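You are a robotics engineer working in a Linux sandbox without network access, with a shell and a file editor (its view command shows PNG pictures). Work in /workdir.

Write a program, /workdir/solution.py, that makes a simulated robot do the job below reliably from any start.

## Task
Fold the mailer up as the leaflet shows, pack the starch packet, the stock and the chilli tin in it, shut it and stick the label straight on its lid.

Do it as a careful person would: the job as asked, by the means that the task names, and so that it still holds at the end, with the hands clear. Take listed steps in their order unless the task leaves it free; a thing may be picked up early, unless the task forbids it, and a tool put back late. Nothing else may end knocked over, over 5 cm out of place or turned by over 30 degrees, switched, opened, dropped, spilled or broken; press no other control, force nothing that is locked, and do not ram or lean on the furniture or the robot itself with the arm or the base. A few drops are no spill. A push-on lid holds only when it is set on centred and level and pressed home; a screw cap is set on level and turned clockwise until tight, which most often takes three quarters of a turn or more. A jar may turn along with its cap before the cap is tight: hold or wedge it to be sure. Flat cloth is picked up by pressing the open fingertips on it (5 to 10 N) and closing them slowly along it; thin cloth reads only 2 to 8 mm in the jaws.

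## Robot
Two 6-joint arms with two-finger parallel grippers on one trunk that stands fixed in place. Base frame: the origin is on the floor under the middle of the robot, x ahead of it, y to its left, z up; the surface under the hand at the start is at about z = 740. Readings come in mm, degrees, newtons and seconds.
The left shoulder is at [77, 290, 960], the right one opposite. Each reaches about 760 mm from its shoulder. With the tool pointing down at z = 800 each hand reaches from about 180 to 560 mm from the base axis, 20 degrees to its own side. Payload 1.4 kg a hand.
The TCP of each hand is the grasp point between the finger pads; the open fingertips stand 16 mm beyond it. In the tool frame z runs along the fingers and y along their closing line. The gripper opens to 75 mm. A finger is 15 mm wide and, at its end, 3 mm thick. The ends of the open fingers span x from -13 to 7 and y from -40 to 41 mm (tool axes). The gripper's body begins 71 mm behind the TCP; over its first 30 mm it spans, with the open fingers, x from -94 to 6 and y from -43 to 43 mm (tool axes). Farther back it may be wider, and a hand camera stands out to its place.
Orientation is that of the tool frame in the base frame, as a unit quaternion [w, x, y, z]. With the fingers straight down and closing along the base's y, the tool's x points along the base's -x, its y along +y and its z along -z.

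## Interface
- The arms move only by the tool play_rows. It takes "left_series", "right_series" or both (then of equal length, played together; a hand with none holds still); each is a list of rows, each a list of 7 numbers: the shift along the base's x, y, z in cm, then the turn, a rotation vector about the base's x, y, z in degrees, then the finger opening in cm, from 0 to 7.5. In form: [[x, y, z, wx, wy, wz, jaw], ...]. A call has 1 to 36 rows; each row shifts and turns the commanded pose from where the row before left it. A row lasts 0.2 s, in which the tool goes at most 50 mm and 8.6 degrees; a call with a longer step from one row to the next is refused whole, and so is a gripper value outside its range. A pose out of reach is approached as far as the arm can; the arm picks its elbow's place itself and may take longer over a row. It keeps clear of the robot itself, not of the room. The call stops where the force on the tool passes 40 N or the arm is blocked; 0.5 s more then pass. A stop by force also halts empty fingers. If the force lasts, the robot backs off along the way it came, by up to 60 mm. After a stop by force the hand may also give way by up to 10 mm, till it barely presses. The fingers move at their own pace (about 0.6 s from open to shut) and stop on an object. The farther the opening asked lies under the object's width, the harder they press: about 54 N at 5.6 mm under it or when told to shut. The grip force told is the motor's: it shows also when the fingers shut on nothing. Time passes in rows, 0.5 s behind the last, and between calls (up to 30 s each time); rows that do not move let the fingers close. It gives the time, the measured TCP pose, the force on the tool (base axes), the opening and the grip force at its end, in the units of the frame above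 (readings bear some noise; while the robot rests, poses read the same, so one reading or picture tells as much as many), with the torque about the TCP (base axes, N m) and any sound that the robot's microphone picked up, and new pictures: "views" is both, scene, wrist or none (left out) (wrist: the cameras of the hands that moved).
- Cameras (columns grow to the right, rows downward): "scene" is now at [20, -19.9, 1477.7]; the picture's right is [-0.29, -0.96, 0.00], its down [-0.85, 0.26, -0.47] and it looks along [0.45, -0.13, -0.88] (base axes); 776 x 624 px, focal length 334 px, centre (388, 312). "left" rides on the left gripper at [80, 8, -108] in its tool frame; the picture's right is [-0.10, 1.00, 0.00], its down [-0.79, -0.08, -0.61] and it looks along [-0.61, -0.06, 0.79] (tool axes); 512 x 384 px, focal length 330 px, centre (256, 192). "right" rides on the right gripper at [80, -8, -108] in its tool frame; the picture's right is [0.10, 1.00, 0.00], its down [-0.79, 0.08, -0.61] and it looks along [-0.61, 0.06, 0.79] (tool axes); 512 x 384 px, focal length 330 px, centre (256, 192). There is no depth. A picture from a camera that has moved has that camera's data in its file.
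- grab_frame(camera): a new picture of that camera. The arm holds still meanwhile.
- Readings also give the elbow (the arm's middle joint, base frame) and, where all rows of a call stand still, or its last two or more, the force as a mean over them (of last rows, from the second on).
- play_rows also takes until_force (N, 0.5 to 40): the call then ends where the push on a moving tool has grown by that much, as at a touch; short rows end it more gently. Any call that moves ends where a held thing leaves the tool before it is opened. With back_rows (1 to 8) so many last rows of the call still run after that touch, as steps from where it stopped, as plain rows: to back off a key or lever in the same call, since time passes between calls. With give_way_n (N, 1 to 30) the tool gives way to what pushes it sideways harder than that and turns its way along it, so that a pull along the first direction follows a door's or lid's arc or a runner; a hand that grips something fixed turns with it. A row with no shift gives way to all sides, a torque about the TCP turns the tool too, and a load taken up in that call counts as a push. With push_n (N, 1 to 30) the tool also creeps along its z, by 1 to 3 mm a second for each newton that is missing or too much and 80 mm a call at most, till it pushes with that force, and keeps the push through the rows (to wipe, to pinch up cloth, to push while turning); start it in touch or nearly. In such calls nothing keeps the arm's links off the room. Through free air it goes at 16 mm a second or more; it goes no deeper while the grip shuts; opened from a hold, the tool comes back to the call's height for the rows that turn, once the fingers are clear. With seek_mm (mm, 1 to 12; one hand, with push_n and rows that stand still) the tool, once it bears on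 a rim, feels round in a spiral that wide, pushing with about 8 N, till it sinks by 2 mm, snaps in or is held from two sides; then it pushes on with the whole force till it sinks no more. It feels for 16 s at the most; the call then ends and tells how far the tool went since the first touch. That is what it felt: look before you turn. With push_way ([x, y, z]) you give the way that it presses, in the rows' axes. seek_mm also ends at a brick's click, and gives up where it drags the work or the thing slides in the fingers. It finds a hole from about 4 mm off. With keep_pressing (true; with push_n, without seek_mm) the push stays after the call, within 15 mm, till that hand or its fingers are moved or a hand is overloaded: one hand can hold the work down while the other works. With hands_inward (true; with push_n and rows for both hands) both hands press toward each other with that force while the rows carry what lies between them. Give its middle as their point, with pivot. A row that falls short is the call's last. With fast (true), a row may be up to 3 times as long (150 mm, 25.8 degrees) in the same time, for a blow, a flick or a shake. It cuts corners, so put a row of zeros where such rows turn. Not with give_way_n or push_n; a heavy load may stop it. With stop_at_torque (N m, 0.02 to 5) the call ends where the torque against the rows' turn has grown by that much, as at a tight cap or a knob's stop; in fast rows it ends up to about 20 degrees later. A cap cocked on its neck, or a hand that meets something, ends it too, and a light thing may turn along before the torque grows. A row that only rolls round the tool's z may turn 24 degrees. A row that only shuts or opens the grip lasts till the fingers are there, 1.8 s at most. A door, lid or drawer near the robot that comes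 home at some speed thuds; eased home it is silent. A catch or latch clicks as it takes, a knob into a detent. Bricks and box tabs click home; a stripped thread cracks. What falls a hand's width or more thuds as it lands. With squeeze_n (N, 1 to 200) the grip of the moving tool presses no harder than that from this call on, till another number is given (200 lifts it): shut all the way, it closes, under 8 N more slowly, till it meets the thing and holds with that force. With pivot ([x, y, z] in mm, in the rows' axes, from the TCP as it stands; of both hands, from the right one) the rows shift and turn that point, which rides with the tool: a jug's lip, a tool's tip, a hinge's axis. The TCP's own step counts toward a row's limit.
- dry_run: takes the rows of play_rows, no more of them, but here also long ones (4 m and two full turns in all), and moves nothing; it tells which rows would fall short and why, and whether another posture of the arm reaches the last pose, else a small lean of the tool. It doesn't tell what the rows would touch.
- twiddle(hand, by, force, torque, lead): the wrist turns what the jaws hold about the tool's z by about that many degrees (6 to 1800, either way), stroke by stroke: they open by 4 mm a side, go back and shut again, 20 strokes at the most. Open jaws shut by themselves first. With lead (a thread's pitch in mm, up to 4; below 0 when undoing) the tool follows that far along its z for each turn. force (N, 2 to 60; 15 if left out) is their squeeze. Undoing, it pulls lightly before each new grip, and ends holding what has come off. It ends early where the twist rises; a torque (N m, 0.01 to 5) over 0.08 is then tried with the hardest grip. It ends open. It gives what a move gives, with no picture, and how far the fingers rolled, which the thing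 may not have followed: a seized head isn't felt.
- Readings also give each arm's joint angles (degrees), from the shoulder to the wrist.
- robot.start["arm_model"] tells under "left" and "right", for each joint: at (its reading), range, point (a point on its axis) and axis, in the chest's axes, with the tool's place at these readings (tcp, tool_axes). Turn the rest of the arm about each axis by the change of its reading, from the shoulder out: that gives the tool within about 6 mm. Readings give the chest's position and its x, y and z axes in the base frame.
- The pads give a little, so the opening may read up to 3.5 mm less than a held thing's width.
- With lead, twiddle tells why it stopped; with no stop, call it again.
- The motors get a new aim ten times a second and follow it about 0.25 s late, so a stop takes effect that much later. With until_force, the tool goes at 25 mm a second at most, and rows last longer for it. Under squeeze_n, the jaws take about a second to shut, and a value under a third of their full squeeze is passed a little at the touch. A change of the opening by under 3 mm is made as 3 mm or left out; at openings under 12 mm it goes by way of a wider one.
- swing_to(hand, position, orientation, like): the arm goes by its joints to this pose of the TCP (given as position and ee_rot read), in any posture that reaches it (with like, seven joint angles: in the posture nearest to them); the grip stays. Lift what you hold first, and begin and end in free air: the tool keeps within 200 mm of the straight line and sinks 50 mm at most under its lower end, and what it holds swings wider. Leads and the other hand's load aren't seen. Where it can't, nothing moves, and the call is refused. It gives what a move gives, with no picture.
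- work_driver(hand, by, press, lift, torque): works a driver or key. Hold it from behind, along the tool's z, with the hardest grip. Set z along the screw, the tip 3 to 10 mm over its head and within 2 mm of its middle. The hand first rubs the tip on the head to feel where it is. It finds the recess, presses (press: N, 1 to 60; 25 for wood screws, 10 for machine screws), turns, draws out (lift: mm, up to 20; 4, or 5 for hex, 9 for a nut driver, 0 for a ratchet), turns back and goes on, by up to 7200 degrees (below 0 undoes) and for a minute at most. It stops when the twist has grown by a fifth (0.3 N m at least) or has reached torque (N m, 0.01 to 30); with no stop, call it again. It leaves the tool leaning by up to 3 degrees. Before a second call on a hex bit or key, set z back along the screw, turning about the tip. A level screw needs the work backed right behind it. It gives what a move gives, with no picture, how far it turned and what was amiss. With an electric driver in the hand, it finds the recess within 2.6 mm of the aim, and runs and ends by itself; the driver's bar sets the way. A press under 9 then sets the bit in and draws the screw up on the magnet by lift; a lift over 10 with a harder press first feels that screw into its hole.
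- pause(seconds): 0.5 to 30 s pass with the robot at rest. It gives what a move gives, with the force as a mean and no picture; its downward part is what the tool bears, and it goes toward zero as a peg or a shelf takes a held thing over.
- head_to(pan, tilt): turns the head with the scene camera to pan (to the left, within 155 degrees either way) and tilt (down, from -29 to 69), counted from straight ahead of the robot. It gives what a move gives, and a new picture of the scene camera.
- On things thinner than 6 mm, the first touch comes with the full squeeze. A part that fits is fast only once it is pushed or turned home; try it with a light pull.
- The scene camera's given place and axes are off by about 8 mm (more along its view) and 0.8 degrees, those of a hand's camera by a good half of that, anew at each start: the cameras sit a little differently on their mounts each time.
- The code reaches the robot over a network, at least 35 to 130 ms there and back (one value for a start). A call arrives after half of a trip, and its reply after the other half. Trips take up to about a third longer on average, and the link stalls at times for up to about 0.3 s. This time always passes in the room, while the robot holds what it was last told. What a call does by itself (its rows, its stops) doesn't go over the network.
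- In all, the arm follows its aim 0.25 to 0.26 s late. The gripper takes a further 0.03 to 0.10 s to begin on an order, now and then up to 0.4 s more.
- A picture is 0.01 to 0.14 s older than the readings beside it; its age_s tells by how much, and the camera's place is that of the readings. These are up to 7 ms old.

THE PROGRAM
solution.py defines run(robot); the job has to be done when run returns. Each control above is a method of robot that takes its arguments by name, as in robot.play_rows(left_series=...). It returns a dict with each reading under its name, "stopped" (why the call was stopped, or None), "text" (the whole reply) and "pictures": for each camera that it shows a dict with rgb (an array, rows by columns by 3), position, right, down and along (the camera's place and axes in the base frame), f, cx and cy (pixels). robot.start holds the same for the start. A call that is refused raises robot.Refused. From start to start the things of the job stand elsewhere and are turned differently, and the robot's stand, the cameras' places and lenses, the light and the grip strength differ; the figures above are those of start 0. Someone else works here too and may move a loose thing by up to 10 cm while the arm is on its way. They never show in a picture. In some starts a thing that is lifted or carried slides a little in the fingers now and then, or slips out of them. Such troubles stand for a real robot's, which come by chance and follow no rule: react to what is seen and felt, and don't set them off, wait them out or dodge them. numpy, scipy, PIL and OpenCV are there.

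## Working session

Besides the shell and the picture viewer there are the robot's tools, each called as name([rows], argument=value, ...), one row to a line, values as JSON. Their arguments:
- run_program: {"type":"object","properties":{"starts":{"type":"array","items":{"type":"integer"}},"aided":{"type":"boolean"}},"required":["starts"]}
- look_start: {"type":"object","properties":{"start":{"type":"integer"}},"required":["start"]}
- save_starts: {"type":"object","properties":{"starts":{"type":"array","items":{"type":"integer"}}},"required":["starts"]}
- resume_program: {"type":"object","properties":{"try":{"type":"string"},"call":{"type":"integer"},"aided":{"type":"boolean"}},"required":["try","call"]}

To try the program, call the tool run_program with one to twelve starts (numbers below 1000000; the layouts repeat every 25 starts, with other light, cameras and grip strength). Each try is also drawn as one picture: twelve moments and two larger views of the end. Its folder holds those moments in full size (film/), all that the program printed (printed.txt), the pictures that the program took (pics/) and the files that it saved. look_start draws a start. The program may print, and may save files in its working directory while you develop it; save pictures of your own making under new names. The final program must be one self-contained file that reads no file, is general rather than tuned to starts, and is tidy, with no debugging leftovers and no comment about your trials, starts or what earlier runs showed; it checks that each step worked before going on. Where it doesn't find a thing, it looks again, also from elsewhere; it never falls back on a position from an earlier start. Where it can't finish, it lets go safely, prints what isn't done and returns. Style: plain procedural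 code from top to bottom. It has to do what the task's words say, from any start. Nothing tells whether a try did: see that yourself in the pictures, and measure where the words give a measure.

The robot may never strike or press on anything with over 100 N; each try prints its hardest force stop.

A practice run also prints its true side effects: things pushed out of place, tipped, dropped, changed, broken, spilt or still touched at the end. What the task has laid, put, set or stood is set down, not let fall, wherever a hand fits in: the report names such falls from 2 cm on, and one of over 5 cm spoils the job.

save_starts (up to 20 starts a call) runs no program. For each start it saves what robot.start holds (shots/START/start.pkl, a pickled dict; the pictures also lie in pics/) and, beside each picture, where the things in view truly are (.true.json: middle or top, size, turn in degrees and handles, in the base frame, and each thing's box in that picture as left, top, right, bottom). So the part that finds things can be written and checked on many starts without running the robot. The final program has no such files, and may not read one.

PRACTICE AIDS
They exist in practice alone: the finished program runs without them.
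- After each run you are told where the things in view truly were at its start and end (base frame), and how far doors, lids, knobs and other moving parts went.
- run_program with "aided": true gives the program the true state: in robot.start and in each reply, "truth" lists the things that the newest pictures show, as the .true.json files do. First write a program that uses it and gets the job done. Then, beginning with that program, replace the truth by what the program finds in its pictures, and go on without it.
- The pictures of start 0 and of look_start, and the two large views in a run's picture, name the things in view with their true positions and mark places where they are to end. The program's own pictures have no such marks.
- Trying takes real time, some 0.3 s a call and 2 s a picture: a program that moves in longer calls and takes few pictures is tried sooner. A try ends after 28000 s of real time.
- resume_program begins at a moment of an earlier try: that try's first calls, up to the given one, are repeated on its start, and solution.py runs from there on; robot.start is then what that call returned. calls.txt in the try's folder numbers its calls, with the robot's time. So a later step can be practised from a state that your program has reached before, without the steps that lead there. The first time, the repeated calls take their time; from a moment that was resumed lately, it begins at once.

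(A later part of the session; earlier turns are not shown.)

```bash
cd /workdir && cat src/p5.py src/p6.py src/p9.py
```

```text
# ---------------------------------------------------------------- grips

def unit(vector):
    return vector / (np.linalg.norm(vector) + 1e-9)


def hold(side, force):
    """Presses the mailer to the table where this hand has it."""
    S['holds'] = {side: pressing(S['aim'][side], force)}
    move({side: [S['holds'][side]]}, 5)


def hold_down(side, u, v, R, jaw, force=20):
    """Holds the card to the table with both fingertips."""
    move({side: rise(side) + [pose(side, [u, v, 130], R, jaw), pose(side, [u, v, 25], R, jaw)]}, free=True)
    move({side: [pose(side, [u, v, 3], R, jaw)]}, 5)
    hold(side, force)


def holds_card(side):
    return 0.8 < opening(side) < 12


def pinch(side, aim, far=70):
    move({side: [backed(aim, far, 36), backed(aim, 45, 36)]}, free=True)
    move({side: [backed(aim, 0, 36)] + [backed(aim, 0, 0)] * 4}, 12, squeeze_n=200)
    require(holds_card(side), 'the fingers missed the card')


def let_go(side, jaw=36, far=80):
    aim = S['aim'][side]
    S['holds'].pop(side, None)
    move({side: [backed(aim, 0)] * 2 + [backed(aim, 0, jaw)] * 3 + [backed(aim, far, jaw)]}, 20)


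def place_of(x):
    return x[[0, 1, 5]]


def frame_at(place):
    return np.array([*place[:2], TABLE]), spin(2, place[2])


def carry(hands, goal):
    """Takes the mailer, held by these hands, to a place (x, y, yaw) on the table."""
    (origin, axes), start = mailer_frame(), place_of(S['mailer'])

    def aim_at(side, share, height):
        p, R = S['aim'][side][:2]
        there, turned = frame_at(start + share * (goal - start))
        return there + turned @ axes.T @ (p - origin) + height * UP, turned @ axes.T @ R, 0, NO_PUSH

    move({side: [aim_at(side, *stage) for stage in ((0, 3), (0.33, 3), (0.67, 3), (1, 3), (1, 0))] for side in hands}, 10)
    S['mailer'][[0, 1, 5]] = goal


def flap_aim(side, hinge, out, yaw, finger, jaw, a, r, lean, inward=0, along=0):
    """A finger behind a flap at angle a, r from its level crease, pushing toward the crease and along the arc."""
    c, s = cos_sin(a)
    radial, tangent = c * np.array([*out, 0]) + s * UP, c * UP - s * np.array([*out, 0])
    R = tool(yaw, lean, np.degrees(np.arctan2(-out[1], -out[0])))
    return pose(side, np.array([*hinge, 1.5]) + r * radial, R, jaw, finger, along * tangent - inward * radial)


def fold(side, aim_at, angles, force):
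    """Pushes a stiff flap through the angles, and harder where the finger lags."""
    extra = np.zeros(3)
    for first, last in zip(angles, angles[1:]):
        aims = [aim_at(a, force(a)) for a in np.linspace(first, last, 4)[1:]]
        move({side: [(*aim[:3], aim[3] + extra) for aim in aims]}, 8)
        extra = np.clip(extra - 0.2 * tip_error(side), -6, 6)


# ---------------------------------------------------------------- front and back walls, ears

def drag_blank(goal):
    """One stroke of both hands, lightly pressed on the flat blank, toward the goal."""
    start = place_of(S['mailer'])
    share = min(1, 28 / (abs(goal[2] - start[2]) + 1e-6))
    places = [start] + [roomy_place(*(start + part * (goal - start))[:2], [start[2] + part * (goal[2] - start[2])]) for part in (share / 2, share)]
    places = np.array(places[:2] + [goal if share == 1 else places[2]])
    places[:, 2] -= places[1, 2]
    spots = {side: [pose(side, [0, 105, 3], tool(0, 15, -60), 50, 1, frame=frame_at(place)) for place in places] for side in HANDS}
    move({side: [raised(spots[side][0], 100), raised(spots[side][0], 20)] for side in HANDS}, free=True)
    move({side: [spots[side][0], pressing(spots[side][0], 4)] for side in HANDS}, 6)
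    for stage in (1, 2):
        pulls = {side: 3.5 * unit(spots[side][stage][0] - spots[side][stage - 1][0]) for side in HANDS}
        move({side: [(*spot[:3], pulls[side] - 4 * UP) for spot in spots[side][stage - 1:stage + 1]] for side in HANDS}, 6, rest=1)
    for _ in range(2):
        lags = {side: -tip_error(side) * [1, 1, 0] for side in HANDS}
        if max(map(np.linalg.norm, lags.values())) > 5:
            move({side: [(*spots[side][2][:3], S['aim'][side][3] + 0.15 * lags[side])] for side in HANDS}, 6, rest=2)
    S['mailer'][[0, 1, 5]] = *places[2, :2], start[2] + share * (goal[2] - start[2])
    ends = {side: (spots[side][2][0] + tip_error(side), *spots[side][2][1:]) for side in HANDS}
    move({side: [ends[side], raised(ends[side], 110)] for side in HANDS}, 25, free=True, views='both')
    observe(shift=15)


def align_blank():
    goal, last = roomy_place(400, 0, np.arange(-12, 13, 3)), np.inf
    for _ in range(8):
        miss = np.linalg.norm((place_of(S['mailer']) - goal) * [1, 1, 3])
        if miss < 20 or (miss < 70 and miss > last - 10):
            break
        last = miss
        drag_blank(goal)
    require(abs(S['mailer'][5]) < 25, 'the blank does not slide into place')


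def back_ear_aim(side, wall, lean):
    c, s = cos_sin(wall)
    return pose(side, [61.5 + 40 * c - 25 * s, 110, 1.5 + 40 * s + 25 * c], tool(0, lean), 0)


def fold_back_ear(side):
    """Lifts a back ear's edge with a finger pad and folds it flat over, so that it springs back to upright."""
    ear, low = ('back ear', side), (15, 19, 11)[S['tries'] % 3]

    def aim(a, r, lean, inward=0, along=0):
        return flap_aim(side, (92, 110), (0, 1), 0, 1, 50, a, r, lean, inward, along)

    if angle(('back ear', -side)) > 70:
        pinch(-side, back_ear_aim(-side, 0, 0))
        hold(-side, 15)
    else:
        hold_down(-side, 70, 70, tool(0, 15), 75)
    move({side: [raised(aim(0, 68, low), 110), raised(aim(0, 68, low), 22)]}, free=True)
    move({side: [aim(0, 68, low, 0, -3)] * 2}, 4)
    move({side: [aim(0, 55, low, 0, -3), aim(0, 55, low, 7, -2)]}, 4)
    move({side: [aim(0, 55, low, 7, 1)] + [aim(a, r, lean, inward, 2) for a, r, lean, inward in
                 ((10, 55, low, 7), (20, 55, low, 7), (30, 55, 20, 6), (40, 54, 30, 5), (50, 52, 45, 3), (55, 42, 50, 1))]}, 4)
    move({side: [aim(a, 39, 50, 0, 2) for a in (70, 90, 110, 130, 150, 170)]}, 7, rest=1)
    move({side: [aim(a, 39, 50) for a in (170, 140, 110, 80, 60)] + [aim(45, 84, 40)]}, 14)
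    let_go(-side, max(36, opening(-side)))
    look({ear: (88, 8)}, {ear: (25, 20)})
    require(angle(ear) > 75, 'a back ear does not fold')


def tilt_back_wall(side, by):
    move({side: [swung(S['aim'][side], [61.5, 0, 1.5], [0, -a, 0], 2) for a in np.linspace(0, by, 7)]}, 8)


def raise_back_wall():
    """Hand over hand by its ears; on the way the hands set the blank straight."""
    pinch(LEFT, back_ear_aim(LEFT, 0, 0))
    tilt_back_wall(LEFT, 48)
    pinch(RIGHT, back_ear_aim(RIGHT, 48, 0))
    carry(HANDS, roomy_place(405, 0, np.arange(-6, 7, 3), rear=295))
    let_go(LEFT)
    tilt_back_wall(RIGHT, 47)
    tilt_back_wall(RIGHT, -47)
    let_go(RIGHT)
    look({'back': (35, 12), 'lid': (-1, 3), ('back ear', LEFT): (90, 4), ('back ear', RIGHT): (90, 4)})
    require(angle('back') > 22, 'the back wall does not stay up')


def raise_front_wall():
    """Tips the blank back to get a finger under the front wall, and folds that over until it springs back to upright."""
    def aim(a, along=0, r=None):
        lean = np.interp(a, [45, 100, 140, 170], [43, 50, 50, 35])
        return flap_aim(LEFT, (-61.5, 90), (-1, 0), -90, -1, 60, a, r or np.interp(a, [45, 90], [46, 60]), lean, 0, along)

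    def under(u, z, lean):
        return pose(LEFT, [u, 90, z], tool(-90, lean), 60, -1)

    def outcome(wall, width, ears):
        return {'front': (wall, width), 'back': (angle('back') - 3, 4), ('front ear', LEFT): (ears, 10), ('front ear', RIGHT): (ears, 10)}

    pinch(RIGHT, back_ear_aim(RIGHT, angle('back'), 35))
    tilt_back_wall(RIGHT, -22)
    move({LEFT: [under(-145, 125, 15), under(-140, 65, 28)]}, free=True)
    move({LEFT: [under(-115, 32, 38), aim(42)]}, 12)
    tilt_back_wall(RIGHT, 6)
    let_go(RIGHT)
    holder = pose(RIGHT, [23, 58, 3], tool(0, 5), 44)
    move({RIGHT: rise(RIGHT) + [raised(holder, 100), raised(holder, 40)]}, free=True)
    move({RIGHT: [raised(holder, 10)]}, 6)
    move({RIGHT: [pressing(holder, force) for force in np.linspace(2, 24, 12)], LEFT: [aim(42, force) for force in np.linspace(0, 4.5, 12)]}, 10)
    hold(RIGHT, 24)
    fold(LEFT, aim, [42, 60, 85, 105, 125, 140], lambda a: 3 + a * 0.033)
    hold(RIGHT, 10)
    fold(LEFT, aim, [140, 150, 160, 170], lambda a: 7.6 + (a - 140) * 0.35)
    move({LEFT: [aim(a, (a - 90) * 0.08) for a in (150, 130, 110, 90)] + [aim(70, 0, 62), aim(60, 0, 110)], RIGHT: [pressing(holder, 20)]}, 10)
    look(outcome(88, 7, -38), outcome(55, 12, -5), outcome(10, 12, 0))
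    require(angle('front') > 72, 'the front wall does not stay up')


def fold_front_ear(side):
    """Sweeps a front ear into the jaws and rolls it in against the wall, so that it springs back to point at the lid."""
    ear = 'front ear', side

    def aim(wall, a, e, jaw=0, lean=8, height=42):
        """The outer finger at angle a round the ear's crease, the jaws turned to take an ear at angle e."""
        R = spin(1, wall - 90)
        return pose(side, [-61.5, 110, 1.5] + R @ spin(2, -a) @ [-1.5 * (jaw > 0), 39, height], R @ spin(2, -e) @ tool(90, lean, -90), jaw, 1)

    if -side not in S['holds']:
        hold_down(-side, -25, 182, tool(0, 5), 46)
    wall, now = angle('front'), angle(ear)
    first = next(e for e in np.arange(now, 90, 2) if min(leeway(side, aim(wall, now - 30, e, 66, -10)), leeway(side, aim(wall, e, e))) > 3)
    above = aim(wall, now - 30, first, 66, -10)
    move({side: rise(side, 150) + [aim(wall, now - 30, max(first, 50), 66, 0, 150), raised(above, 70), raised(above, 45)]}, free=True)
    move({side: [above, aim(wall, (now - 30 + first) / 2, first, 66, -10), aim(87, first, first, 66, 0)]
          + [aim(85, first, first, jaw) for jaw in (50, 35, 20, 8, 0, 0, 0)]}, 11, squeeze_n=200)
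    require(holds_card(side), 'the fingers missed a front ear')
    move({side: [aim(83, e, e) for e in np.linspace(first, 168, 12)]}, 10, rest=8)
    move({side: [aim(84, e, e) for e in (140, 120, 100, 86)]}, 12)
    let_go(side, 36, 70)
    look({ear: (85, 8), 'front': (87, 4)}, {ear: (10, 25), 'front': (87, 5)})
    require(angle(ear) > 72, 'a front ear does not stay in')


# ---------------------------------------------------------------- side walls

def hold_back_wall():
    """The right hand stands the back wall upright by its ear; the left one hands it over."""
    pinch(LEFT, back_ear_aim(LEFT, angle('back'), 15), 65)
    tilt_back_wall(LEFT, 54 - angle('back'))
    S['holds'].clear()
    move({RIGHT: rise(RIGHT)})
    pinch(RIGHT, back_ear_aim(RIGHT, 54, 6), 65)
    let_go(LEFT)
    move({LEFT: rise(LEFT, 170) + [park(LEFT)]})
    tilt_back_wall(RIGHT, 39)
    hold(RIGHT, 15)
    look({'back': (90, 4), 'lid': (-1, 2)})
    require(holds_card(RIGHT) and angle('back') > 70, 'the back wall does not come upright')


def lid_frame(lean=None):
    """The mailer's frame, turned about the lid's crease by as much as the lid leans forward from upright."""
    (origin, axes), (c, s) = mailer_frame(), cos_sin(angle('back'))
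    R = axes @ spin(1, 90 - angle('back') - angle('lid') if lean is None else -lean)
    return origin + axes @ [61.5 + 73 * c, 0, 1.5 + 73 * s] - R @ [61.5, 0, 74.5], R


def ease_wing(side):
    """Bends a lid wing back a little, so that the inner wall passes it."""
    def aim(wing):
        return pose(side, [61.5, 102, 140] + spin(2, wing) @ [0, 38, 0], spin(2, wing) @ tool(90, 55, -90), 0, frame=lid_frame())

    pinch(side, aim(angle(('wing', side))))
    move({side: [aim(wing) for wing in (-15, -32, -32, -14)]}, 8)
    let_go(side)
    S['mailer'][slot(('wing', side))] = -13


def hold_side_wall(side):
    def aim(z, jaw):
        return pose(side, [-10, 109.5, z], tool(0, 22), jaw)

    move({side: rise(side, 170) + [aim(170, 44), aim(110, 44)]}, free=True)
    move({side: [aim(40, 44)] + [aim(40, 0)] * 4}, 15, squeeze_n=200)
    require(6 < opening(side) < 16, 'the fingers missed a side wall')
    hold(side, 12)


def fork(side, v, z, lean, jaw, push=NO_PUSH):
    """Open jaws leaning in from the side, the inner fingertip at (v, z)."""
    return pose(side, [20, v, z], spin(0, -lean) @ tool(0, 36), jaw, -1, push)


def side_wall_aim(side, tilt, outer, inner, lean, jaw, force, r=52, gap=2):
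    """The fork behind the inner wall; inner is that wall's angle to the base, and the box is tilted on its far edge."""
    point = np.array([0, 226, 1.5]) + spin(0, outer) @ [0, 73, 0] + spin(0, (outer + inner) / 2) @ [0, 7, 0] + spin(0, inner) @ [0, r, -gap]
    _, v, z = spin(0, tilt) @ point
    return fork(side, v - 113, z, lean, jaw, force * spin(0, inner + tilt)[:, 2])


def roll_side_wall(side):
    """The holding hand tilts the box, the other gets under the side panel and rolls it up, over and down inside."""
    held = S['holds'][-side]

    def tilted(tilt):
        return swung(held, [0, -side * 113, 0], [side * tilt, 0, 0], 15)

    def aims(*stages):
        return [side_wall_aim(side, 0, *stage) for stage in stages]

    move({-side: [tilted(tilt) for tilt in (0, 10, 20, 30)]}, 8)
    move({side: [fork(side, 290, 210, 40, 64), fork(side, 285, 150, 60, 64)]}, free=True)
    stages = np.array([(30, 0, 0, 60, 64, 0, 40, 30), (30, 8, 14, 60, 64, 0.5, 36, 2), (15, 30, 46, 58, 64, 1, 33, 2), (0, 55, 73, 55, 64, 1, 30, 2)])
    move({side: [side_wall_aim(side, *stages[0])]}, 15)
    stages = np.concatenate([np.linspace(a, b, 7)[1:] for a, b in zip(stages, stages[1:])])
    move({side: [side_wall_aim(side, *stage) for stage in stages], -side: [tilted(stage[0]) for stage in stages]}, 20, rest=1)
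    move({side: aims((72, 92, 55, 64, 1.5, 28), (88, 112, 55, 64, 3, 28))}, 8)
    move({side: aims((90, 135, 52, 64, 4, 28), (90, 155, 38, 62, 4, 30), (90, 180, 14, 60, 4, 38))}, 6)
    move({side: aims((90, 200, 0, 56, 3.5, 45), (90, 220, 0, 48, 3, 50), (90, 240, 0, 35, 3))}, 3)
    move({side: aims((90, 255, 0, 23, 3), (90, 265, 0, 12, 2)) + [fork(side, 105, 24, 0, 0, -3 * UP)]}, 2, rest=3, squeeze_n=25)


def latch_side_wall(side):
    """The palm presses on the wall's top while the inner finger rubs the wall outward, until its tabs click into the base."""
    def aim(z, outward=0, down=0):
        return pose(side, [21 + 0.3 * down, 111.5, z + 0.24 * down], tool(0, 38 + 0.26 * down), 17, 0, [0, outward, -down])

    move({side: [aim(24, 2), aim(14, 4)]}, 4, views='wrist')
    for outward, down in ((5, 10), (5, 16), (9, 16), (1, 20), (9, 22), (3, 26), (10, 26)):
        if S['clicks'] < 2:
            move({side: [aim(13.5, outward, down)]}, 4, rest=1, views='wrist')
    move({side: [aim(15)]}, 6)
    let_go(side, 40, 70)


def fold_side_wall(side):
    S['clicks'] = 0
    if angle(('wing', side)) > -6:
        ease_wing(side)
    roll_side_wall(side)
    latch_side_wall(side)
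    move({side: rise(side, 170)})
    look({('outer', side): (90, 3), ('top', side): (90, 3), ('inner', side): (90, 3), ('front ear', side): (90, 1), ('outer', -side): (10, 8) if side == LEFT else (90, 2)},
         {('outer', side): (40, 20), ('top', side): (30, 25), ('inner', side): (40, 25)})
    require(S['clicks'] and angle(('outer', side)) > 80, 'a side wall does not lock')
    if side == RIGHT:
        carry([LEFT], roomy_place(368, 0, [0], rear=80, wide=135))
    let_go(-side, 40)
    move({-side: rise(-side, 170)})
    look({'back': (88, 10), 'front': (89, 4)})
    require(angle('back') > 80, 'the back wall falls back')


# ---------------------------------------------------------------- the job

STEPS = [('find the blank', survey),
         ('lay the blank straight', align_blank),
         ('fold the left back ear', lambda: fold_back_ear(LEFT)),
         ('fold the right back ear', lambda: fold_back_ear(RIGHT)),
         ('raise the back wall', raise_back_wall),
         ('raise the front wall', raise_front_wall),
         ('fold the right front ear', lambda: fold_front_ear(RIGHT)),
         ('fold the left front ear', lambda: fold_front_ear(LEFT)),
         ('stand the back wall upright', hold_back_wall),
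         ('fold the left side wall', lambda: fold_side_wall(LEFT)),
         ('hold the left side wall', lambda: hold_side_wall(LEFT)),
         ('fold the right side wall', lambda: fold_side_wall(RIGHT))]


def attempt(name, step):
    for S['tries'] in range(6):
        try:
            return step()
        except Trouble as t:
            if S['tries'] == 5 or 'back ear does not' not in str(t):
                raise


def begin(robot):
    S.update(robot=robot, reply=robot.start, command={}, aim={}, lead={}, warm={}, holds={}, clicks=0, errors=np.zeros((3, 12)),
             mailer=np.zeros(VIEWS), random=np.random.default_rng(0))
    for side in HANDS:
        rebase(side, opening(side))


def run(robot):
    begin(robot)
    for name, step in STEPS:
        attempt(name, step)
```

```bash
cd /workdir && cat src/p3.py src/dev.py src/build.py src/o.sh src/m.py src/off.py
```

```text
# ---------------------------------------------------------------- pictures

def tones(rgb):
    """Logarithm of the red, and of red over blue."""
    logs = cv2.log(rgb.astype(np.float32) + 8)
    return logs[..., 0], logs[..., 0] - logs[..., 2]


def foreign_mask(rgb, warm):
    """Where the picture shows neither card nor wood."""
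    red, warmth = tones(rgb)
    needed = warm - np.interp(red, [4.0, 4.8], [0.07, 0.2])
    return cv2.morphologyEx((cv2.blur(warmth, (3, 3)) < needed).astype(np.uint8), cv2.MORPH_OPEN, np.ones((3, 3), np.uint8))


def edge_maps(rgb):
    """Strength (0 to 1) of steps and grooves in eight directions, in a mix of colours that hides the wood's grain."""
    red, warmth = tones(rgb)
    plain = cv2.GaussianBlur(red + 0.6 * warmth, (0, 0), 0.9)
    gx, gy = (cv2.Sobel(plain, -1, 1 - i, i, scale=1 / 8) for i in (0, 1))
    gxx, gxy, gyy = (cv2.Sobel(plain, -1, 2 - i, i, scale=1 / 4) for i in (0, 1, 2))
    maps = []
    y, x = np.mgrid[-3:4, -3:4]
    for c, s in zip(*map(np.ndarray.tolist, cos_sin(np.arange(8) * 22.5))):
        line = np.maximum(0, 1 - np.abs(c * x + s * y)) * (np.hypot(x, y) < 3.7)
        line = (line / line.sum()).astype(np.float32)
        step, groove = (cv2.filter2D(g, -1, line) for g in (c * gx + s * gy, c * c * gxx + 2 * c * s * gxy + s * s * gyy))
        maps.append(step * step + 2 * np.maximum(groove, 0) ** 2)
    strongest = np.max(maps, 0)
    return maps / (cv2.dilate(strongest, np.ones((5, 5), np.uint8)) + 2 * cv2.blur(np.minimum(strongest, 4e-4), (15, 15)) + 1e-4)


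def project(view, points):
    local = (points - view['position']) @ view['axes']
    return view['centre'] + view['f'] * local[..., :2] / np.maximum(local[..., 2:], 1)


def true_camera(view, errors):
    """Position and axes of a view's camera, given the errors of its arm's joints (6) and of its mount (6)."""
    position, axes = view['told']
    if view['camera'] == HEAD:
        return position + errors[6:9], turn(errors[9:]) @ axes
    (p0, R0), (p1, R1) = (forward(view['camera'], view['joints'] + offsets)[:2] for offsets in (0, errors[:6]))
    return p1 + R1 @ (R0.T @ (position - p0) + errors[6:9]), R1 @ turn(errors[9:]) @ R0.T @ axes


def plain_view(camera, picture):
    view = dict(camera=camera, rgb=picture['rgb'], f=picture['f'], centre=np.array([picture['cx'], picture['cy']]) - 0.5,
                told=(np.array(picture['position'], float), np.array([picture['right'], picture['down'], picture['along']], float).T),
                joints=camera and inverse(camera, *read_pose(camera)))
    view['position'], view['axes'] = true_camera(view, S['errors'][camera])
    view['pivot'] = view['position'] if camera == HEAD else measured(camera)[0]
    return view


def edge_view(view):
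    """The view, halved or cut to the table's middle, with its edge maps."""
    if view['camera'] == HEAD:
        corner = np.clip(project(view, np.array([450.0, 0, TABLE])) - [190, 160], 0, None).astype(int)
        view = dict(view, rgb=view['rgb'][corner[1]:corner[1] + 300, corner[0]:corner[0] + 380], centre=view['centre'] - corner)
    else:
        view = dict(view, rgb=cv2.resize(view['rgb'], None, fx=0.5, fy=0.5, interpolation=cv2.INTER_AREA), f=view['f'] / 2, centre=view['centre'] / 2 - 0.25)
    foreign = cv2.dilate(foreign_mask(view['rgb'], S['warm'][view['camera']]), np.ones((5, 5), np.uint8)) > 0
    foreign[[0, -1]] = foreign[:, [0, -1]] = True
    sharp = edge_maps(view['rgb']) * ~foreign
    broad = np.array([cv2.GaussianBlur(cv2.dilate(m, np.ones((3, 3), np.uint8)), (0, 0), 1.5) for m in sharp])
    return dict(view, sharp=sharp, fine=(sharp - 0.25) * ~foreign, broad=(broad - 0.25) * ~foreign)


def fresh_views():
    return [plain_view(camera, S['reply']['pictures'][name]) for camera, name in NAME.items() if name in S['reply']['pictures']]


def lookup(maps, bins, pixels):
    cells = np.clip(pixels + 0.5, 0, np.array(maps.shape[:0:-1], pixels.dtype) - 1).astype(np.int32)
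    return maps[bins, cells[..., 1], cells[..., 0]]


# ---------------------------------------------------------------- fitting the panels to pictures
# A fit's vector x holds the mailer's place and turn (6), each panel's crease angle, and a nudge (6) for each view.

HINGES, VIEWS = 6, 6 + len(M['keys'])


def mailer_axes(x):
    return spin(2, x[5]) @ spin(1, x[4]) @ spin(0, x[3])


def nudged(view, twist):
    R, pivot = turn(twist[3:]), view['pivot'] + twist[:3]
    return dict(view, position=pivot + R @ (view['position'] - view['pivot']), axes=R @ view['axes'], pivot=pivot)


def seen_edges(view, frames):
    """Points on the panels' edges that no other panel hides, with their pixels and directions."""
    turns, shifts = frames
    k = M['panel']

    def placed(flat):
        return np.einsum('nij,nj->ni', turns[k], flat)

    eyes = np.einsum('kji,kj->ki', turns, view['position'] - shifts)
    inset = np.einsum('kji,nkj->nki', turns, (placed(M['points'] - 3 * M['out']) + shifts[k])[:, None] - shifts, optimize=True)
    behind = inset[..., 2] * np.sign(eyes[:, 2]) < -0.5
    share = eyes[:, 2] / np.where(behind, eyes[:, 2] - inset[..., 2], 1)
    cells = np.clip(eyes[:, :2] + share[..., None] * (inset - eyes)[..., :2] + 350.5, 0, 699).astype(int)
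    hidden = (behind & (M['chart'][cells[..., 0], cells[..., 1]] == np.arange(len(turns)))).any(1)
    rim = M['cut'] & (((eyes[k] - M['points']) * M['out']).sum(1) > 0)
    points = placed(M['points'] + np.outer(np.where(rim, 0, 1.5 * np.sign(eyes[k, 2])), UP)) + shifts[k]
    pixels = project(view, points)
    along = project(view, points + placed(M['along'])) - pixels
    length = np.linalg.norm(along, axis=1) + 1e-6
    normals = along[:, ::-1] * [1, -1] / length[:, None]
    edges = dict(points=points, pixels=pixels, normals=normals, panel=k, weight=np.minimum(length * 9, 8) / 4,
                 bins=np.round(np.arctan2(normals[:, 1], normals[:, 0]) * 8 / np.pi).astype(int) % 8)
    inside = ((pixels > -25) & (pixels < np.add(view['rgb'].shape[1::-1], 25))).all(1)
    keep = ~hidden & inside & ((points - view['position']) @ view['axes'][:, 2] > 40)
    return {key: value[keep] for key, value in edges.items()}


def model_edges(views, x, slopes=False):
    """The visible edge points in each view; slopes: with the change of their pixels per unit of each entry of x."""
    frames = turns, shifts = panel_frames(x[:3], mailer_axes(x), x[HINGES:VIEWS])
    hinge_axes, hinge_points = np.einsum('kij,kj->ki', turns, M['axes']), np.einsum('kij,kj->ki', turns, M['pivots']) + shifts
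    found = []
    for i, view in enumerate(views):
        own = slice(VIEWS + 6 * i, VIEWS + 6 * i + 6)
        view = nudged(view, x[own])
        edges = seen_edges(view, frames)
        found.append(edges)
        if slopes:
            points = edges['points'][:, None]
            motion = np.zeros((len(points), len(x), 3))
            motion[:, :3] = np.eye(3)
            motion[:, 3:6] = np.radians(np.cross([turns[0][:, 0], spin(2, x[5])[:, 1], UP], points - x[:3]))
            motion[:, HINGES:VIEWS] = np.radians(np.cross(hinge_axes, points - hinge_points)) * M['carries'][edges['panel'], :, None]
            motion[:, own] = -np.concatenate([motion[:, :3], np.radians(np.cross(np.eye(3), points - view['pivot']))], 1)
            local, motion = (points - view['position']) @ view['axes'], motion @ view['axes']
            edges['slopes'] = view['f'] * (motion[..., :2] - motion[..., 2:] * local[..., :2] / local[..., 2:]) / local[..., 2:]
    return found


def agreement(views, x, kind='fine'):
    return sum(lookup(view[kind], edges['bins'], edges['pixels']) @ edges['weight'] for view, edges in zip(views, model_edges(views, x)))


def supported_share(views, x):
    """The share of the model's unhidden edge that the pictures bear out."""
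    values = np.concatenate([lookup(view['fine'], edges['bins'], edges['pixels']) for view, edges in zip(views, model_edges(views, x))])
    return (values > 0.05).sum() / ((values != 0).sum() + 10)


def refine(views, x, mean, spread, widths=(4, 3, 2, 1.5, 1.2, 1, 1)):
    """Draws the model's edges onto the nearest edges in the pictures. Returns x and its inverse covariance."""
    offsets = np.arange(-8, 8.1, 0.5)
    for width in widths:
        normal, pull = np.diag(spread ** -2.0), (mean - x) / spread ** 2
        for view, edges in zip(views, model_edges(views, x, True)):
            if not len(edges['bins']):
                continue
            spots = (edges['pixels'][:, None] + offsets[:, None] * edges['normals'][:, None]).astype(np.float32)
            height, breadth = view['rgb'].shape[:2]
            rows = np.clip(spots[..., 1], 0, height - 1) + height * edges['bins'][:, None].astype(np.float32)
            profile = cv2.remap(view['sharp'].reshape(-1, breadth), spots[..., 0], rows, cv2.INTER_LINEAR) ** 2
            peak = (profile * np.exp(-offsets ** 2 / (2 * width ** 2))).argmax(1)
            profile *= np.abs(offsets - offsets[peak, None]) <= 1.5
            miss = profile @ offsets / (profile.sum(1) + 1e-9)
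            weight = edges['weight'] * profile.max(1) * np.exp(-miss ** 2 / (2 * (1.3 * width) ** 2)) / max(width, 1.2) ** 2
            slopes = np.einsum('npi,ni->np', edges['slopes'], edges['normals'])
            normal += slopes.T * weight @ slopes
            pull += slopes.T @ (weight * miss)
        x = x + np.linalg.solve(normal, pull)
    return x, normal


def search(views, x, spread, count, keep):
    """The best of many random steps from x."""
    steps = (S['random'].standard_normal((count, len(x))) * spread).astype(np.float32)
    steps[0] = 0
    scores = np.zeros(count)
    for view, edges in zip(views, model_edges(views, x, True)):
        few = slice(None, None, 1 + len(edges['bins']) // 130)
        pixels = edges['pixels'][few].astype(np.float32) + np.tensordot(steps, edges['slopes'][few].astype(np.float32), (1, 1))
        scores += lookup(view['broad'], edges['bins'][few], pixels) @ edges['weight'][few] * few.step
    return x + steps[np.argsort(-scores)[:keep]]


def best_fit(views, guesses, mean, spread):
    fits = [refine(views, search(views, guess, spread * 0.3, 500, 1)[0], mean, spread) for guess in guesses]
    return max(fits, key=lambda fit: agreement(views, fit[0]) - 0.5 * (((fit[0] - mean) / spread) ** 2).sum())


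def sweep_table(views, x, reach, turns, keep):
    """The best places for the mailer within reach (x, y) of where x has it, at each of these turns."""
    shifts = np.mgrid[-reach[0]:reach[0]:6, -reach[1]:reach[1]:6, :1].reshape(3, -1).T.astype(np.float32)
    best = []
    for by in turns:
        guess = x + by * np.eye(len(x))[5]
        scores = np.zeros(len(shifts))
        for view, edges in zip(views, model_edges(views, guess)):
            few = slice(None, None, 1 + len(edges['bins']) // 110)
            scores += lookup(view['broad'], edges['bins'][few], project(view, edges['points'][few] + shifts[:, None])) @ edges['weight'][few] * few.step
        guess[:3] += shifts[scores.argmax()]
        best.append((scores.max(), guess))
    return [guess for _, guess in sorted(best, key=lambda entry: -entry[0])[:keep]]


# ---------------------------------------------------------------- calibration on the flat blank

ARM_SPREAD = [1.2, 1.3, 1.8, 2.4, 1.6, 2.2, 4, 4, 5, 0.5, 0.5, 0.5]
ERROR_SPREAD = np.array([[0.01] * 6 + [8, 8, 10, 0.8, 0.8, 0.8], ARM_SPREAD, ARM_SPREAD])
OPEN_TIPS = np.array([[6, -39.5, 16], [6, 39.5, 16]])


def tip_pixels(view, errors):
    p, R = forward(view['camera'], view['joints'] + errors[:6])[:2]
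    position, axes = true_camera(view, errors)
    return project(dict(view, position=position, axes=axes), p + OPEN_TIPS @ R.T)


def fingertips(view):
    """Pixels of the open fingertips: the top ends of the two dark shapes near where they are expected."""
    tips = []
    for column, row in np.round(tip_pixels(view, np.zeros(12))).astype(int):
        patch = cv2.resize(view['rgb'][row - 35:row + 45, column - 35:column + 35].max(2), None, fx=4, fy=4, interpolation=cv2.INTER_CUBIC)
        light, dark = np.median(patch[:60]), np.percentile(patch[-60:], 10)
        count, labels, stats, _ = cv2.connectedComponentsWithStats((patch < (light + dark) / 2).astype(np.uint8))
        if count < 2 or light < 1.8 * dark:
            return None
        rows, columns = np.nonzero(labels == 1 + stats[1:, cv2.CC_STAT_AREA].argmax())
        tips.append([column - 35 + (columns[rows < rows.min() + 12].mean() + 0.5) / 4, row - 35 + rows.min() / 4])
    return np.array(tips)


def sight_blank(view, spread):
    """Where a camera is, reckoned from the flat blank that it sees, or None."""
    edges = edge_view(view)
    mean, spread = np.append(S['mailer'], np.zeros(6)), np.append(np.full(VIEWS, 1e-3), spread)
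    x, normal = best_fit([edges], search([edges], mean, spread, 10000, 8), mean, spread)
    if supported_share([edges], x) < 0.5:
        return None
    seen, (origin, axes) = nudged(view, x[VIEWS:]), mailer_frame()
    noise = np.linalg.inv(normal[VIEWS:, VIEWS:]) / 2 + np.diag([0.7, 0.7, 0.7, 0.04, 0.04, 0.04]) * (view['camera'] != HEAD)
    return dict(view=view, axes=axes.T @ seen['axes'], pivot=axes.T @ (seen['pivot'] - origin), arm=seen['axes'].T @ (seen['pivot'] - seen['position']),
                weights=np.linalg.cholesky(np.linalg.inv(noise)).T)


def solve_errors(sights, tips):
    """Finds the joints' and mounts' errors, and the blank's place, that explain all sights and the fingertips' pixels."""
    def misses(values):
        errors, origin, axes = values[3:].reshape(3, 12) * ERROR_SPREAD, np.array([*values[:2], TABLE]), spin(2, values[2])
        rows = [values[3:] / 3]
        for sight in sights:
            position, R = true_camera(sight['view'], errors[sight['view']['camera']])
            twist = np.append(origin + axes @ sight['pivot'] - position - R @ sight['arm'], turn_of(axes @ sight['axes'] @ R.T))
            rows.append(sight['weights'] @ twist / 3)
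        for seen in tips.values():
            if seen:
                view = seen[0][0]
                rows.append((tip_pixels(view, errors[view['camera']]) - np.median([pixels for _, pixels in seen], 0)).ravel() / 4)
        return np.concatenate(rows)

    values = least_squares(misses, np.append(S['mailer'][[0, 1, 5]], S['errors'] / ERROR_SPREAD), loss='soft_l1', max_nfev=12).x
    S['mailer'][[0, 1, 5]], S['errors'] = values[:3], values[3:].reshape(3, 12) * ERROR_SPREAD


# ======== dev harness
import os, sys, pickle, copy, glob, builtins, traceback, time
cv2.setNumThreads(1)
np.set_printoptions(precision=1, suppress=True, linewidth=220)
H=dict(n=0,log=[],truth={},seen=[],gauge=None,last={})
TN={'front':'front wall','back':'back wall','lid':'lid','tuck':'tuck flap','outer':'outer wall','top':'wall top','inner':'inner wall','wing':'lid wing'}
def tname(k): return 'mailer '+(TN[k] if isinstance(k,str) else NAME[k[1]]+' '+TN.get(k[0],k[0])) if k!='base' else None
def short(k): return {'front':'FW','back':'BW','lid':'LID','tuck':'TK'}[k] if isinstance(k,str) else NAME[k[1]][0].upper()+{'front ear':'FE','back ear':'BE','outer':'O','top':'T','inner':'I','wing':'W'}[k[0]]
def dbg(*a):
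    with open('dbg.txt','a') as f: builtins.print(*a,file=f)
def snap(): return {k:(v if k=='room' else copy.deepcopy(v)) for k,v in S.items() if k not in('robot','reply')}
def to_gauge(p,yaw):
    t,e=H['gauge']; d=spin(2,e[2]-t[2])@[p[0]-t[0],p[1]-t[1],0]; return np.array([e[0]+d[0],e[1]+d[1],yaw+e[2]-t[2]])
def true_place():
    m=H['truth']['mailer']; return to_gauge(m['centre'],m['yaw']+90)
def true_angles(): return {k:H['truth'][tname(k)]['now'] for k in M['keys'][1:] if tname(k) in H['truth']}
def status():
    s=''
    if not S['mailer'][0]: return s
    o,A=frame_at(true_place()) if H['gauge'] is not None else mailer_frame()
    for side in HANDS:
        p,R=measured(side); n=NAME[side]; t=A.T@(p+R@TIP-o); e=A.T@tip_error(side)
        q=f"{n[0].upper()}{t.round().astype(int)}e{e.round().astype(int)}F{np.round(S['reply'][n+'_wrist_force']).astype(int)}w{opening(side):.{int(opening(side)<9)}f} "
        if side not in H['last'] or np.abs(np.r_[t,opening(side)]-H['last'][side]).max()>2.5 or n+'_series' in H['args']: s+=q; H['last'][side]=np.r_[t,opening(side)]
    if H['gauge'] is not None:
        m=H['truth']['mailer']; s+=f"M{(true_place()-place_of(S['mailer'])).round().astype(int)}"+(f"t{m['tilt']} " if m['tilt'] else ' ')
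        for k,v in true_angles().items():
            if abs(v-H['last'].get(k,0))>(0.4 if k[0] in('top','inner','outer') and v>50 else 2.5): s+=f"{short(k)}={v:.0f} "; H['last'][k]=v
    return ' '.join(s.replace('[ ','[').split()).replace('[ ','[')
class Wrap:
    def __init__(s,r): s.r=r; s.start=r.start; s.Refused=r.Refused
    def __getattr__(s,n):
        f=getattr(s.r,n)
        def g(**k):
            fr=[x for x in traceback.extract_stack()[:-1] if x.name not in('move','<lambda>','run','g','attempt')]; where='/'.join(x.name for x in fr[-2:] if x.filename==fr[-1].filename)+f':{fr[-1].lineno}'
            if n=='play_rows' and k.get('views')=='none' and any(w in where for w in CFG.get('pics',())): k['views']=CFG.get('pic_kind','wrist')
            r=f(**k); H['n']+=1; H['args']=k
            for t in r.get('truth',[]): H['truth'][t['name']]=t
            H['seen']=[t['name'] for t in r.get('truth',[])]
            H['log'].append({'n':H['n'],'r':dict(r),'call':n,'where':where,'aim':copy.deepcopy(S['aim'])}); S['reply']=r
            dbg(f"#{H['n']} {where} {status()}")
            if r.get('stopped'): dbg("   STOPPED",r['stopped'])
            for key in r:
                if key not in('stopped','text','time','truth','pictures') and not key.startswith(('left_','right_','chest','head','stop')) and 'joints allow' not in key: dbg("   >>",key,r[key])
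            return r
        return g
real_observe=observe
def observe(*a,**k):
    before=snap(); t0=time.process_time(); q=real_observe(*a,**k); e=H['log'][-1]; e['observe']=dict(S=before,a=a,k=k,x=S['mailer'].copy())
    qq=supported_share([edge_view(v) for v in fresh_views()],np.r_[S['mailer'],np.zeros(6*len(fresh_views()))])
    if H['gauge'] is None: dbg(f'   see q={qq:.2f}',place_of(S['mailer'])); return q
    d=place_of(S['mailer'])-true_place(); T=true_angles(); bad={k:angle(k)-v for k,v in T.items() if abs(angle(k)-v)>5 and tname(k) in H['seen']}
    e['observe'].update(place=true_place(),angles={k:v for k,v in T.items() if tname(k) in H['seen']},tilt=H['truth']['mailer']['tilt'])
    wrong=(np.abs(d)>[6,6,2.5]).any() or any(abs(v)>12 for v in bad.values())
    dbg(f"   {'VISION BAD' if wrong else 'see'} q={qq:.2f} at {place_of(S['mailer']).round()} err{d} "+' '.join(f'{short(k)}{v:+.0f}' for k,v in bad.items())+f' {time.process_time()-t0:.1f}s')
    if wrong and CFG.get('override',True):
        S['mailer'][[0,1,5]]=true_place()
        for k in bad: S['mailer'][slot(k)]=T[k]
    return q
def run(robot):
    w=Wrap(robot); begin(w); first=0
    for t in robot.start.get('truth',[]): H['truth'][t['name']]=t
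    if robot.start['time']>0:
        start=os.getcwd().split('_start')[-1]; found=None
        for f in sorted(glob.glob(f'/workdir/runs/*_start{start}/marks.pkl'),reverse=True):
            found=found or next((m for m in pickle.load(open(f,'rb'))[::-1] if abs(m['time']-robot.start['time'])<.06),None)
        S.update(found['S']); H.update(found['H']); first=[n for n,*_ in STEPS].index(CFG.get('first',found['step'])); w.start=robot.start
        for k,v in found['S'].items(): S[k]=v
    marks=[]; result='DONE'
    try:
        for name,step in STEPS[first:]:
            marks.append(dict(step=name,time=S['reply']['time'],S=snap(),H=copy.deepcopy({k:H[k] for k in('n','truth','gauge')})))
            if name==CFG.get('until'): break
            dbg(f"=== {name}: call {H['n']} t={S['reply']['time']}"); attempt(name,step) if 'attempt' in globals() else step()
            if name=='find the blank' and 'mailer' in H['truth']:
                m=H['truth']['mailer']; H['gauge']=np.array([*m['centre'][:2],m['yaw']+90]),place_of(S['mailer']); dbg('   gauge',H['gauge'][1]-H['gauge'][0],S['errors'][1],S['errors'][2])
    except Exception as e:
        result=f'FAILED {name}: {e!r}'; dbg(traceback.format_exc() if not isinstance(e,Trouble) else '')
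        try: w.play_rows(left_series=[[0]*6+[S['aim'][1][2]/10]],right_series=[[0]*6+[S['aim'][-1][2]/10]],views='both')
        except Exception: pass
    finally:
        dbg('RESULT',result); print(result)
        pickle.dump({'log':H['log'],'gauge':H['gauge'],'S':snap()},open('log.pkl','wb')); pickle.dump(marks,open('marks.pkl','wb'))
import sys,glob
s=''.join(open(f).read() for f in sorted(glob.glob('/workdir/src/p[0-9]*.py')))
if sys.argv[1:]!=['final']: s+=open('/workdir/src/dev.py').read()+'CFG=dict('+','.join(sys.argv[1:])+')\n'
open('/workdir/solution.py','w').write(s); compile(s,'solution.py','exec'); print(len(s.splitlines()),'lines')
#!/bin/bash
# o.sh RUN [start] [from-step pattern] : summary or detail
cd /workdir/runs; r=${1:-$(ls | tail -1 | cut -c1-3)}
if [ -z "$2" ]; then for d in ${r}_*; do echo "## $d $(grep RESULT $d/dbg.txt | cut -c1-170)"; grep -E "${G:-STOPPED|BAD|>>|Error}" $d/dbg.txt | grep -v 'heard' | cut -c1-${W:-150} | head -${N:-6}; done
else sed -n "/=== .*${3}/,\$p" ${r}_start$2/dbg.txt | cut -c1-${W:-200} | head -${N:-70}; fi
"""m.py RUN_START calls cams [cols] [scale]: montage of logged pictures"""
import sys; sys.path.insert(0,'/workdir/src')
from off import *
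ims=[]; a=sys.argv; sc=float(a[5]) if len(a)>5 else .6
for run in a[1].split(','):
  L=load(run)['log'] if isinstance(load(run),dict) else load(run)
  sel=[l for l in L if l['r'].get('pictures')]
  if a[2][0]=='-': sel=sel[int(a[2]):]
  elif ':' in a[2]: lo,hi=map(int,a[2].split(':')); sel=[l for l in sel if lo<=l['n']<=hi]
  else: sel=[l for l in sel if str(l['n']) in a[2].split(',')]
  for l in sel:
    for k,p in l['r']['pictures'].items():
        if k[0] not in a[3]: continue
        im=p['rgb']
        if k=='scene':
            v=dict(position=np.array(p['position']),axes=np.array([p['right'],p['down'],p['along']]).T,f=p['f'],centre=np.array([p['cx'],p['cy']])); c=project(v,np.array([420.,0,790])).astype(int); w=int(p['f']*.55); h=w*3//4
            im=im[max(0,c[1]-h):c[1]+h,max(0,c[0]-w):c[0]+w]
        else: im=im[::-1,::-1]
        im=cv2.resize(im,(int(512*sc),int(384*sc)),interpolation=cv2.INTER_AREA if k!='scene' else cv2.INTER_CUBIC); im=(255*(im/255.)**.8).astype(np.uint8)
        cv2.putText(im,f"{run.split('start')[-1]} #{l['n']}{k[0]}",(2,12),0,.45,(255,255,0),1); ims.append(im)
write(grid(ims,int(a[4]) if len(a)>4 else 5))
"""offline helpers: exec the parts into this module"""
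import os; os.environ['OMP_NUM_THREADS']='1'
import sys,glob,pickle,time
for f in sorted(glob.glob('/workdir/src/p[0-9]*.py')): exec(compile(open(f).read(),f,'exec'))
cv2.setNumThreads(1)
np.set_printoptions(precision=1,suppress=True,linewidth=200)
def load(run):
    d=sorted(glob.glob(f'/workdir/runs/{run}*'))[0]
    return pickle.load(open(d+'/log.pkl','rb'))['log']
def write(im,f='/workdir/pics/m.png'): cv2.imwrite(f,np.ascontiguousarray(im[...,::-1]) if im.ndim==3 else im)
def grid(ims,cols):
    h=max(i.shape[0] for i in ims); w=max(i.shape[1] for i in ims); G=np.zeros((h*((len(ims)+cols-1)//cols),w*cols,3),np.uint8)
    for k,i in enumerate(ims):
        if i.ndim==2: i=np.dstack([i]*3)
        G[h*(k//cols):h*(k//cols)+i.shape[0],w*(k%cols):w*(k%cols)+i.shape[1]]=i
    return G
def overlay(views,x,scale=2,text=''):
    ims=[]
    for v,e in zip(views,model_edges(views,x)):
        k=scale if v['camera'] else scale*1.2
        im=cv2.resize(v['rgb'],None,fx=k,fy=k,interpolation=cv2.INTER_CUBIC); im=(255*(im/255.)**.7).astype(np.uint8)
        sc=lookup(v['fine'],e['bins'],e['pixels'])
        for p,n,s in zip(e['pixels'],e['normals'],sc):
            c=(0,255,0) if s>.05 else (90,90,255) if s==0 else (255,0,0); d=np.array([-n[1],n[0]])*1.2; q=(p+.5)*k-.5
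            cv2.line(im,tuple(((q-d)*16).astype(int)),tuple(((q+d)*16).astype(int)),c,1,cv2.LINE_AA,4)
        if not v['camera'] and len(e['pixels']):
            c=np.clip(((e['pixels'].min(0)+e['pixels'].max(0))/2*k-[128*scale,96*scale]).astype(int),0,None); im=im[c[1]:c[1]+int(192*scale),c[0]:c[0]+int(256*scale)]
        else: im=im[::-1,::-1]
        im=np.ascontiguousarray(im); cv2.putText(im,text+NAME[v['camera']][0],(2,12),0,.45,(255,255,0),1); ims.append(im)
    return ims
```

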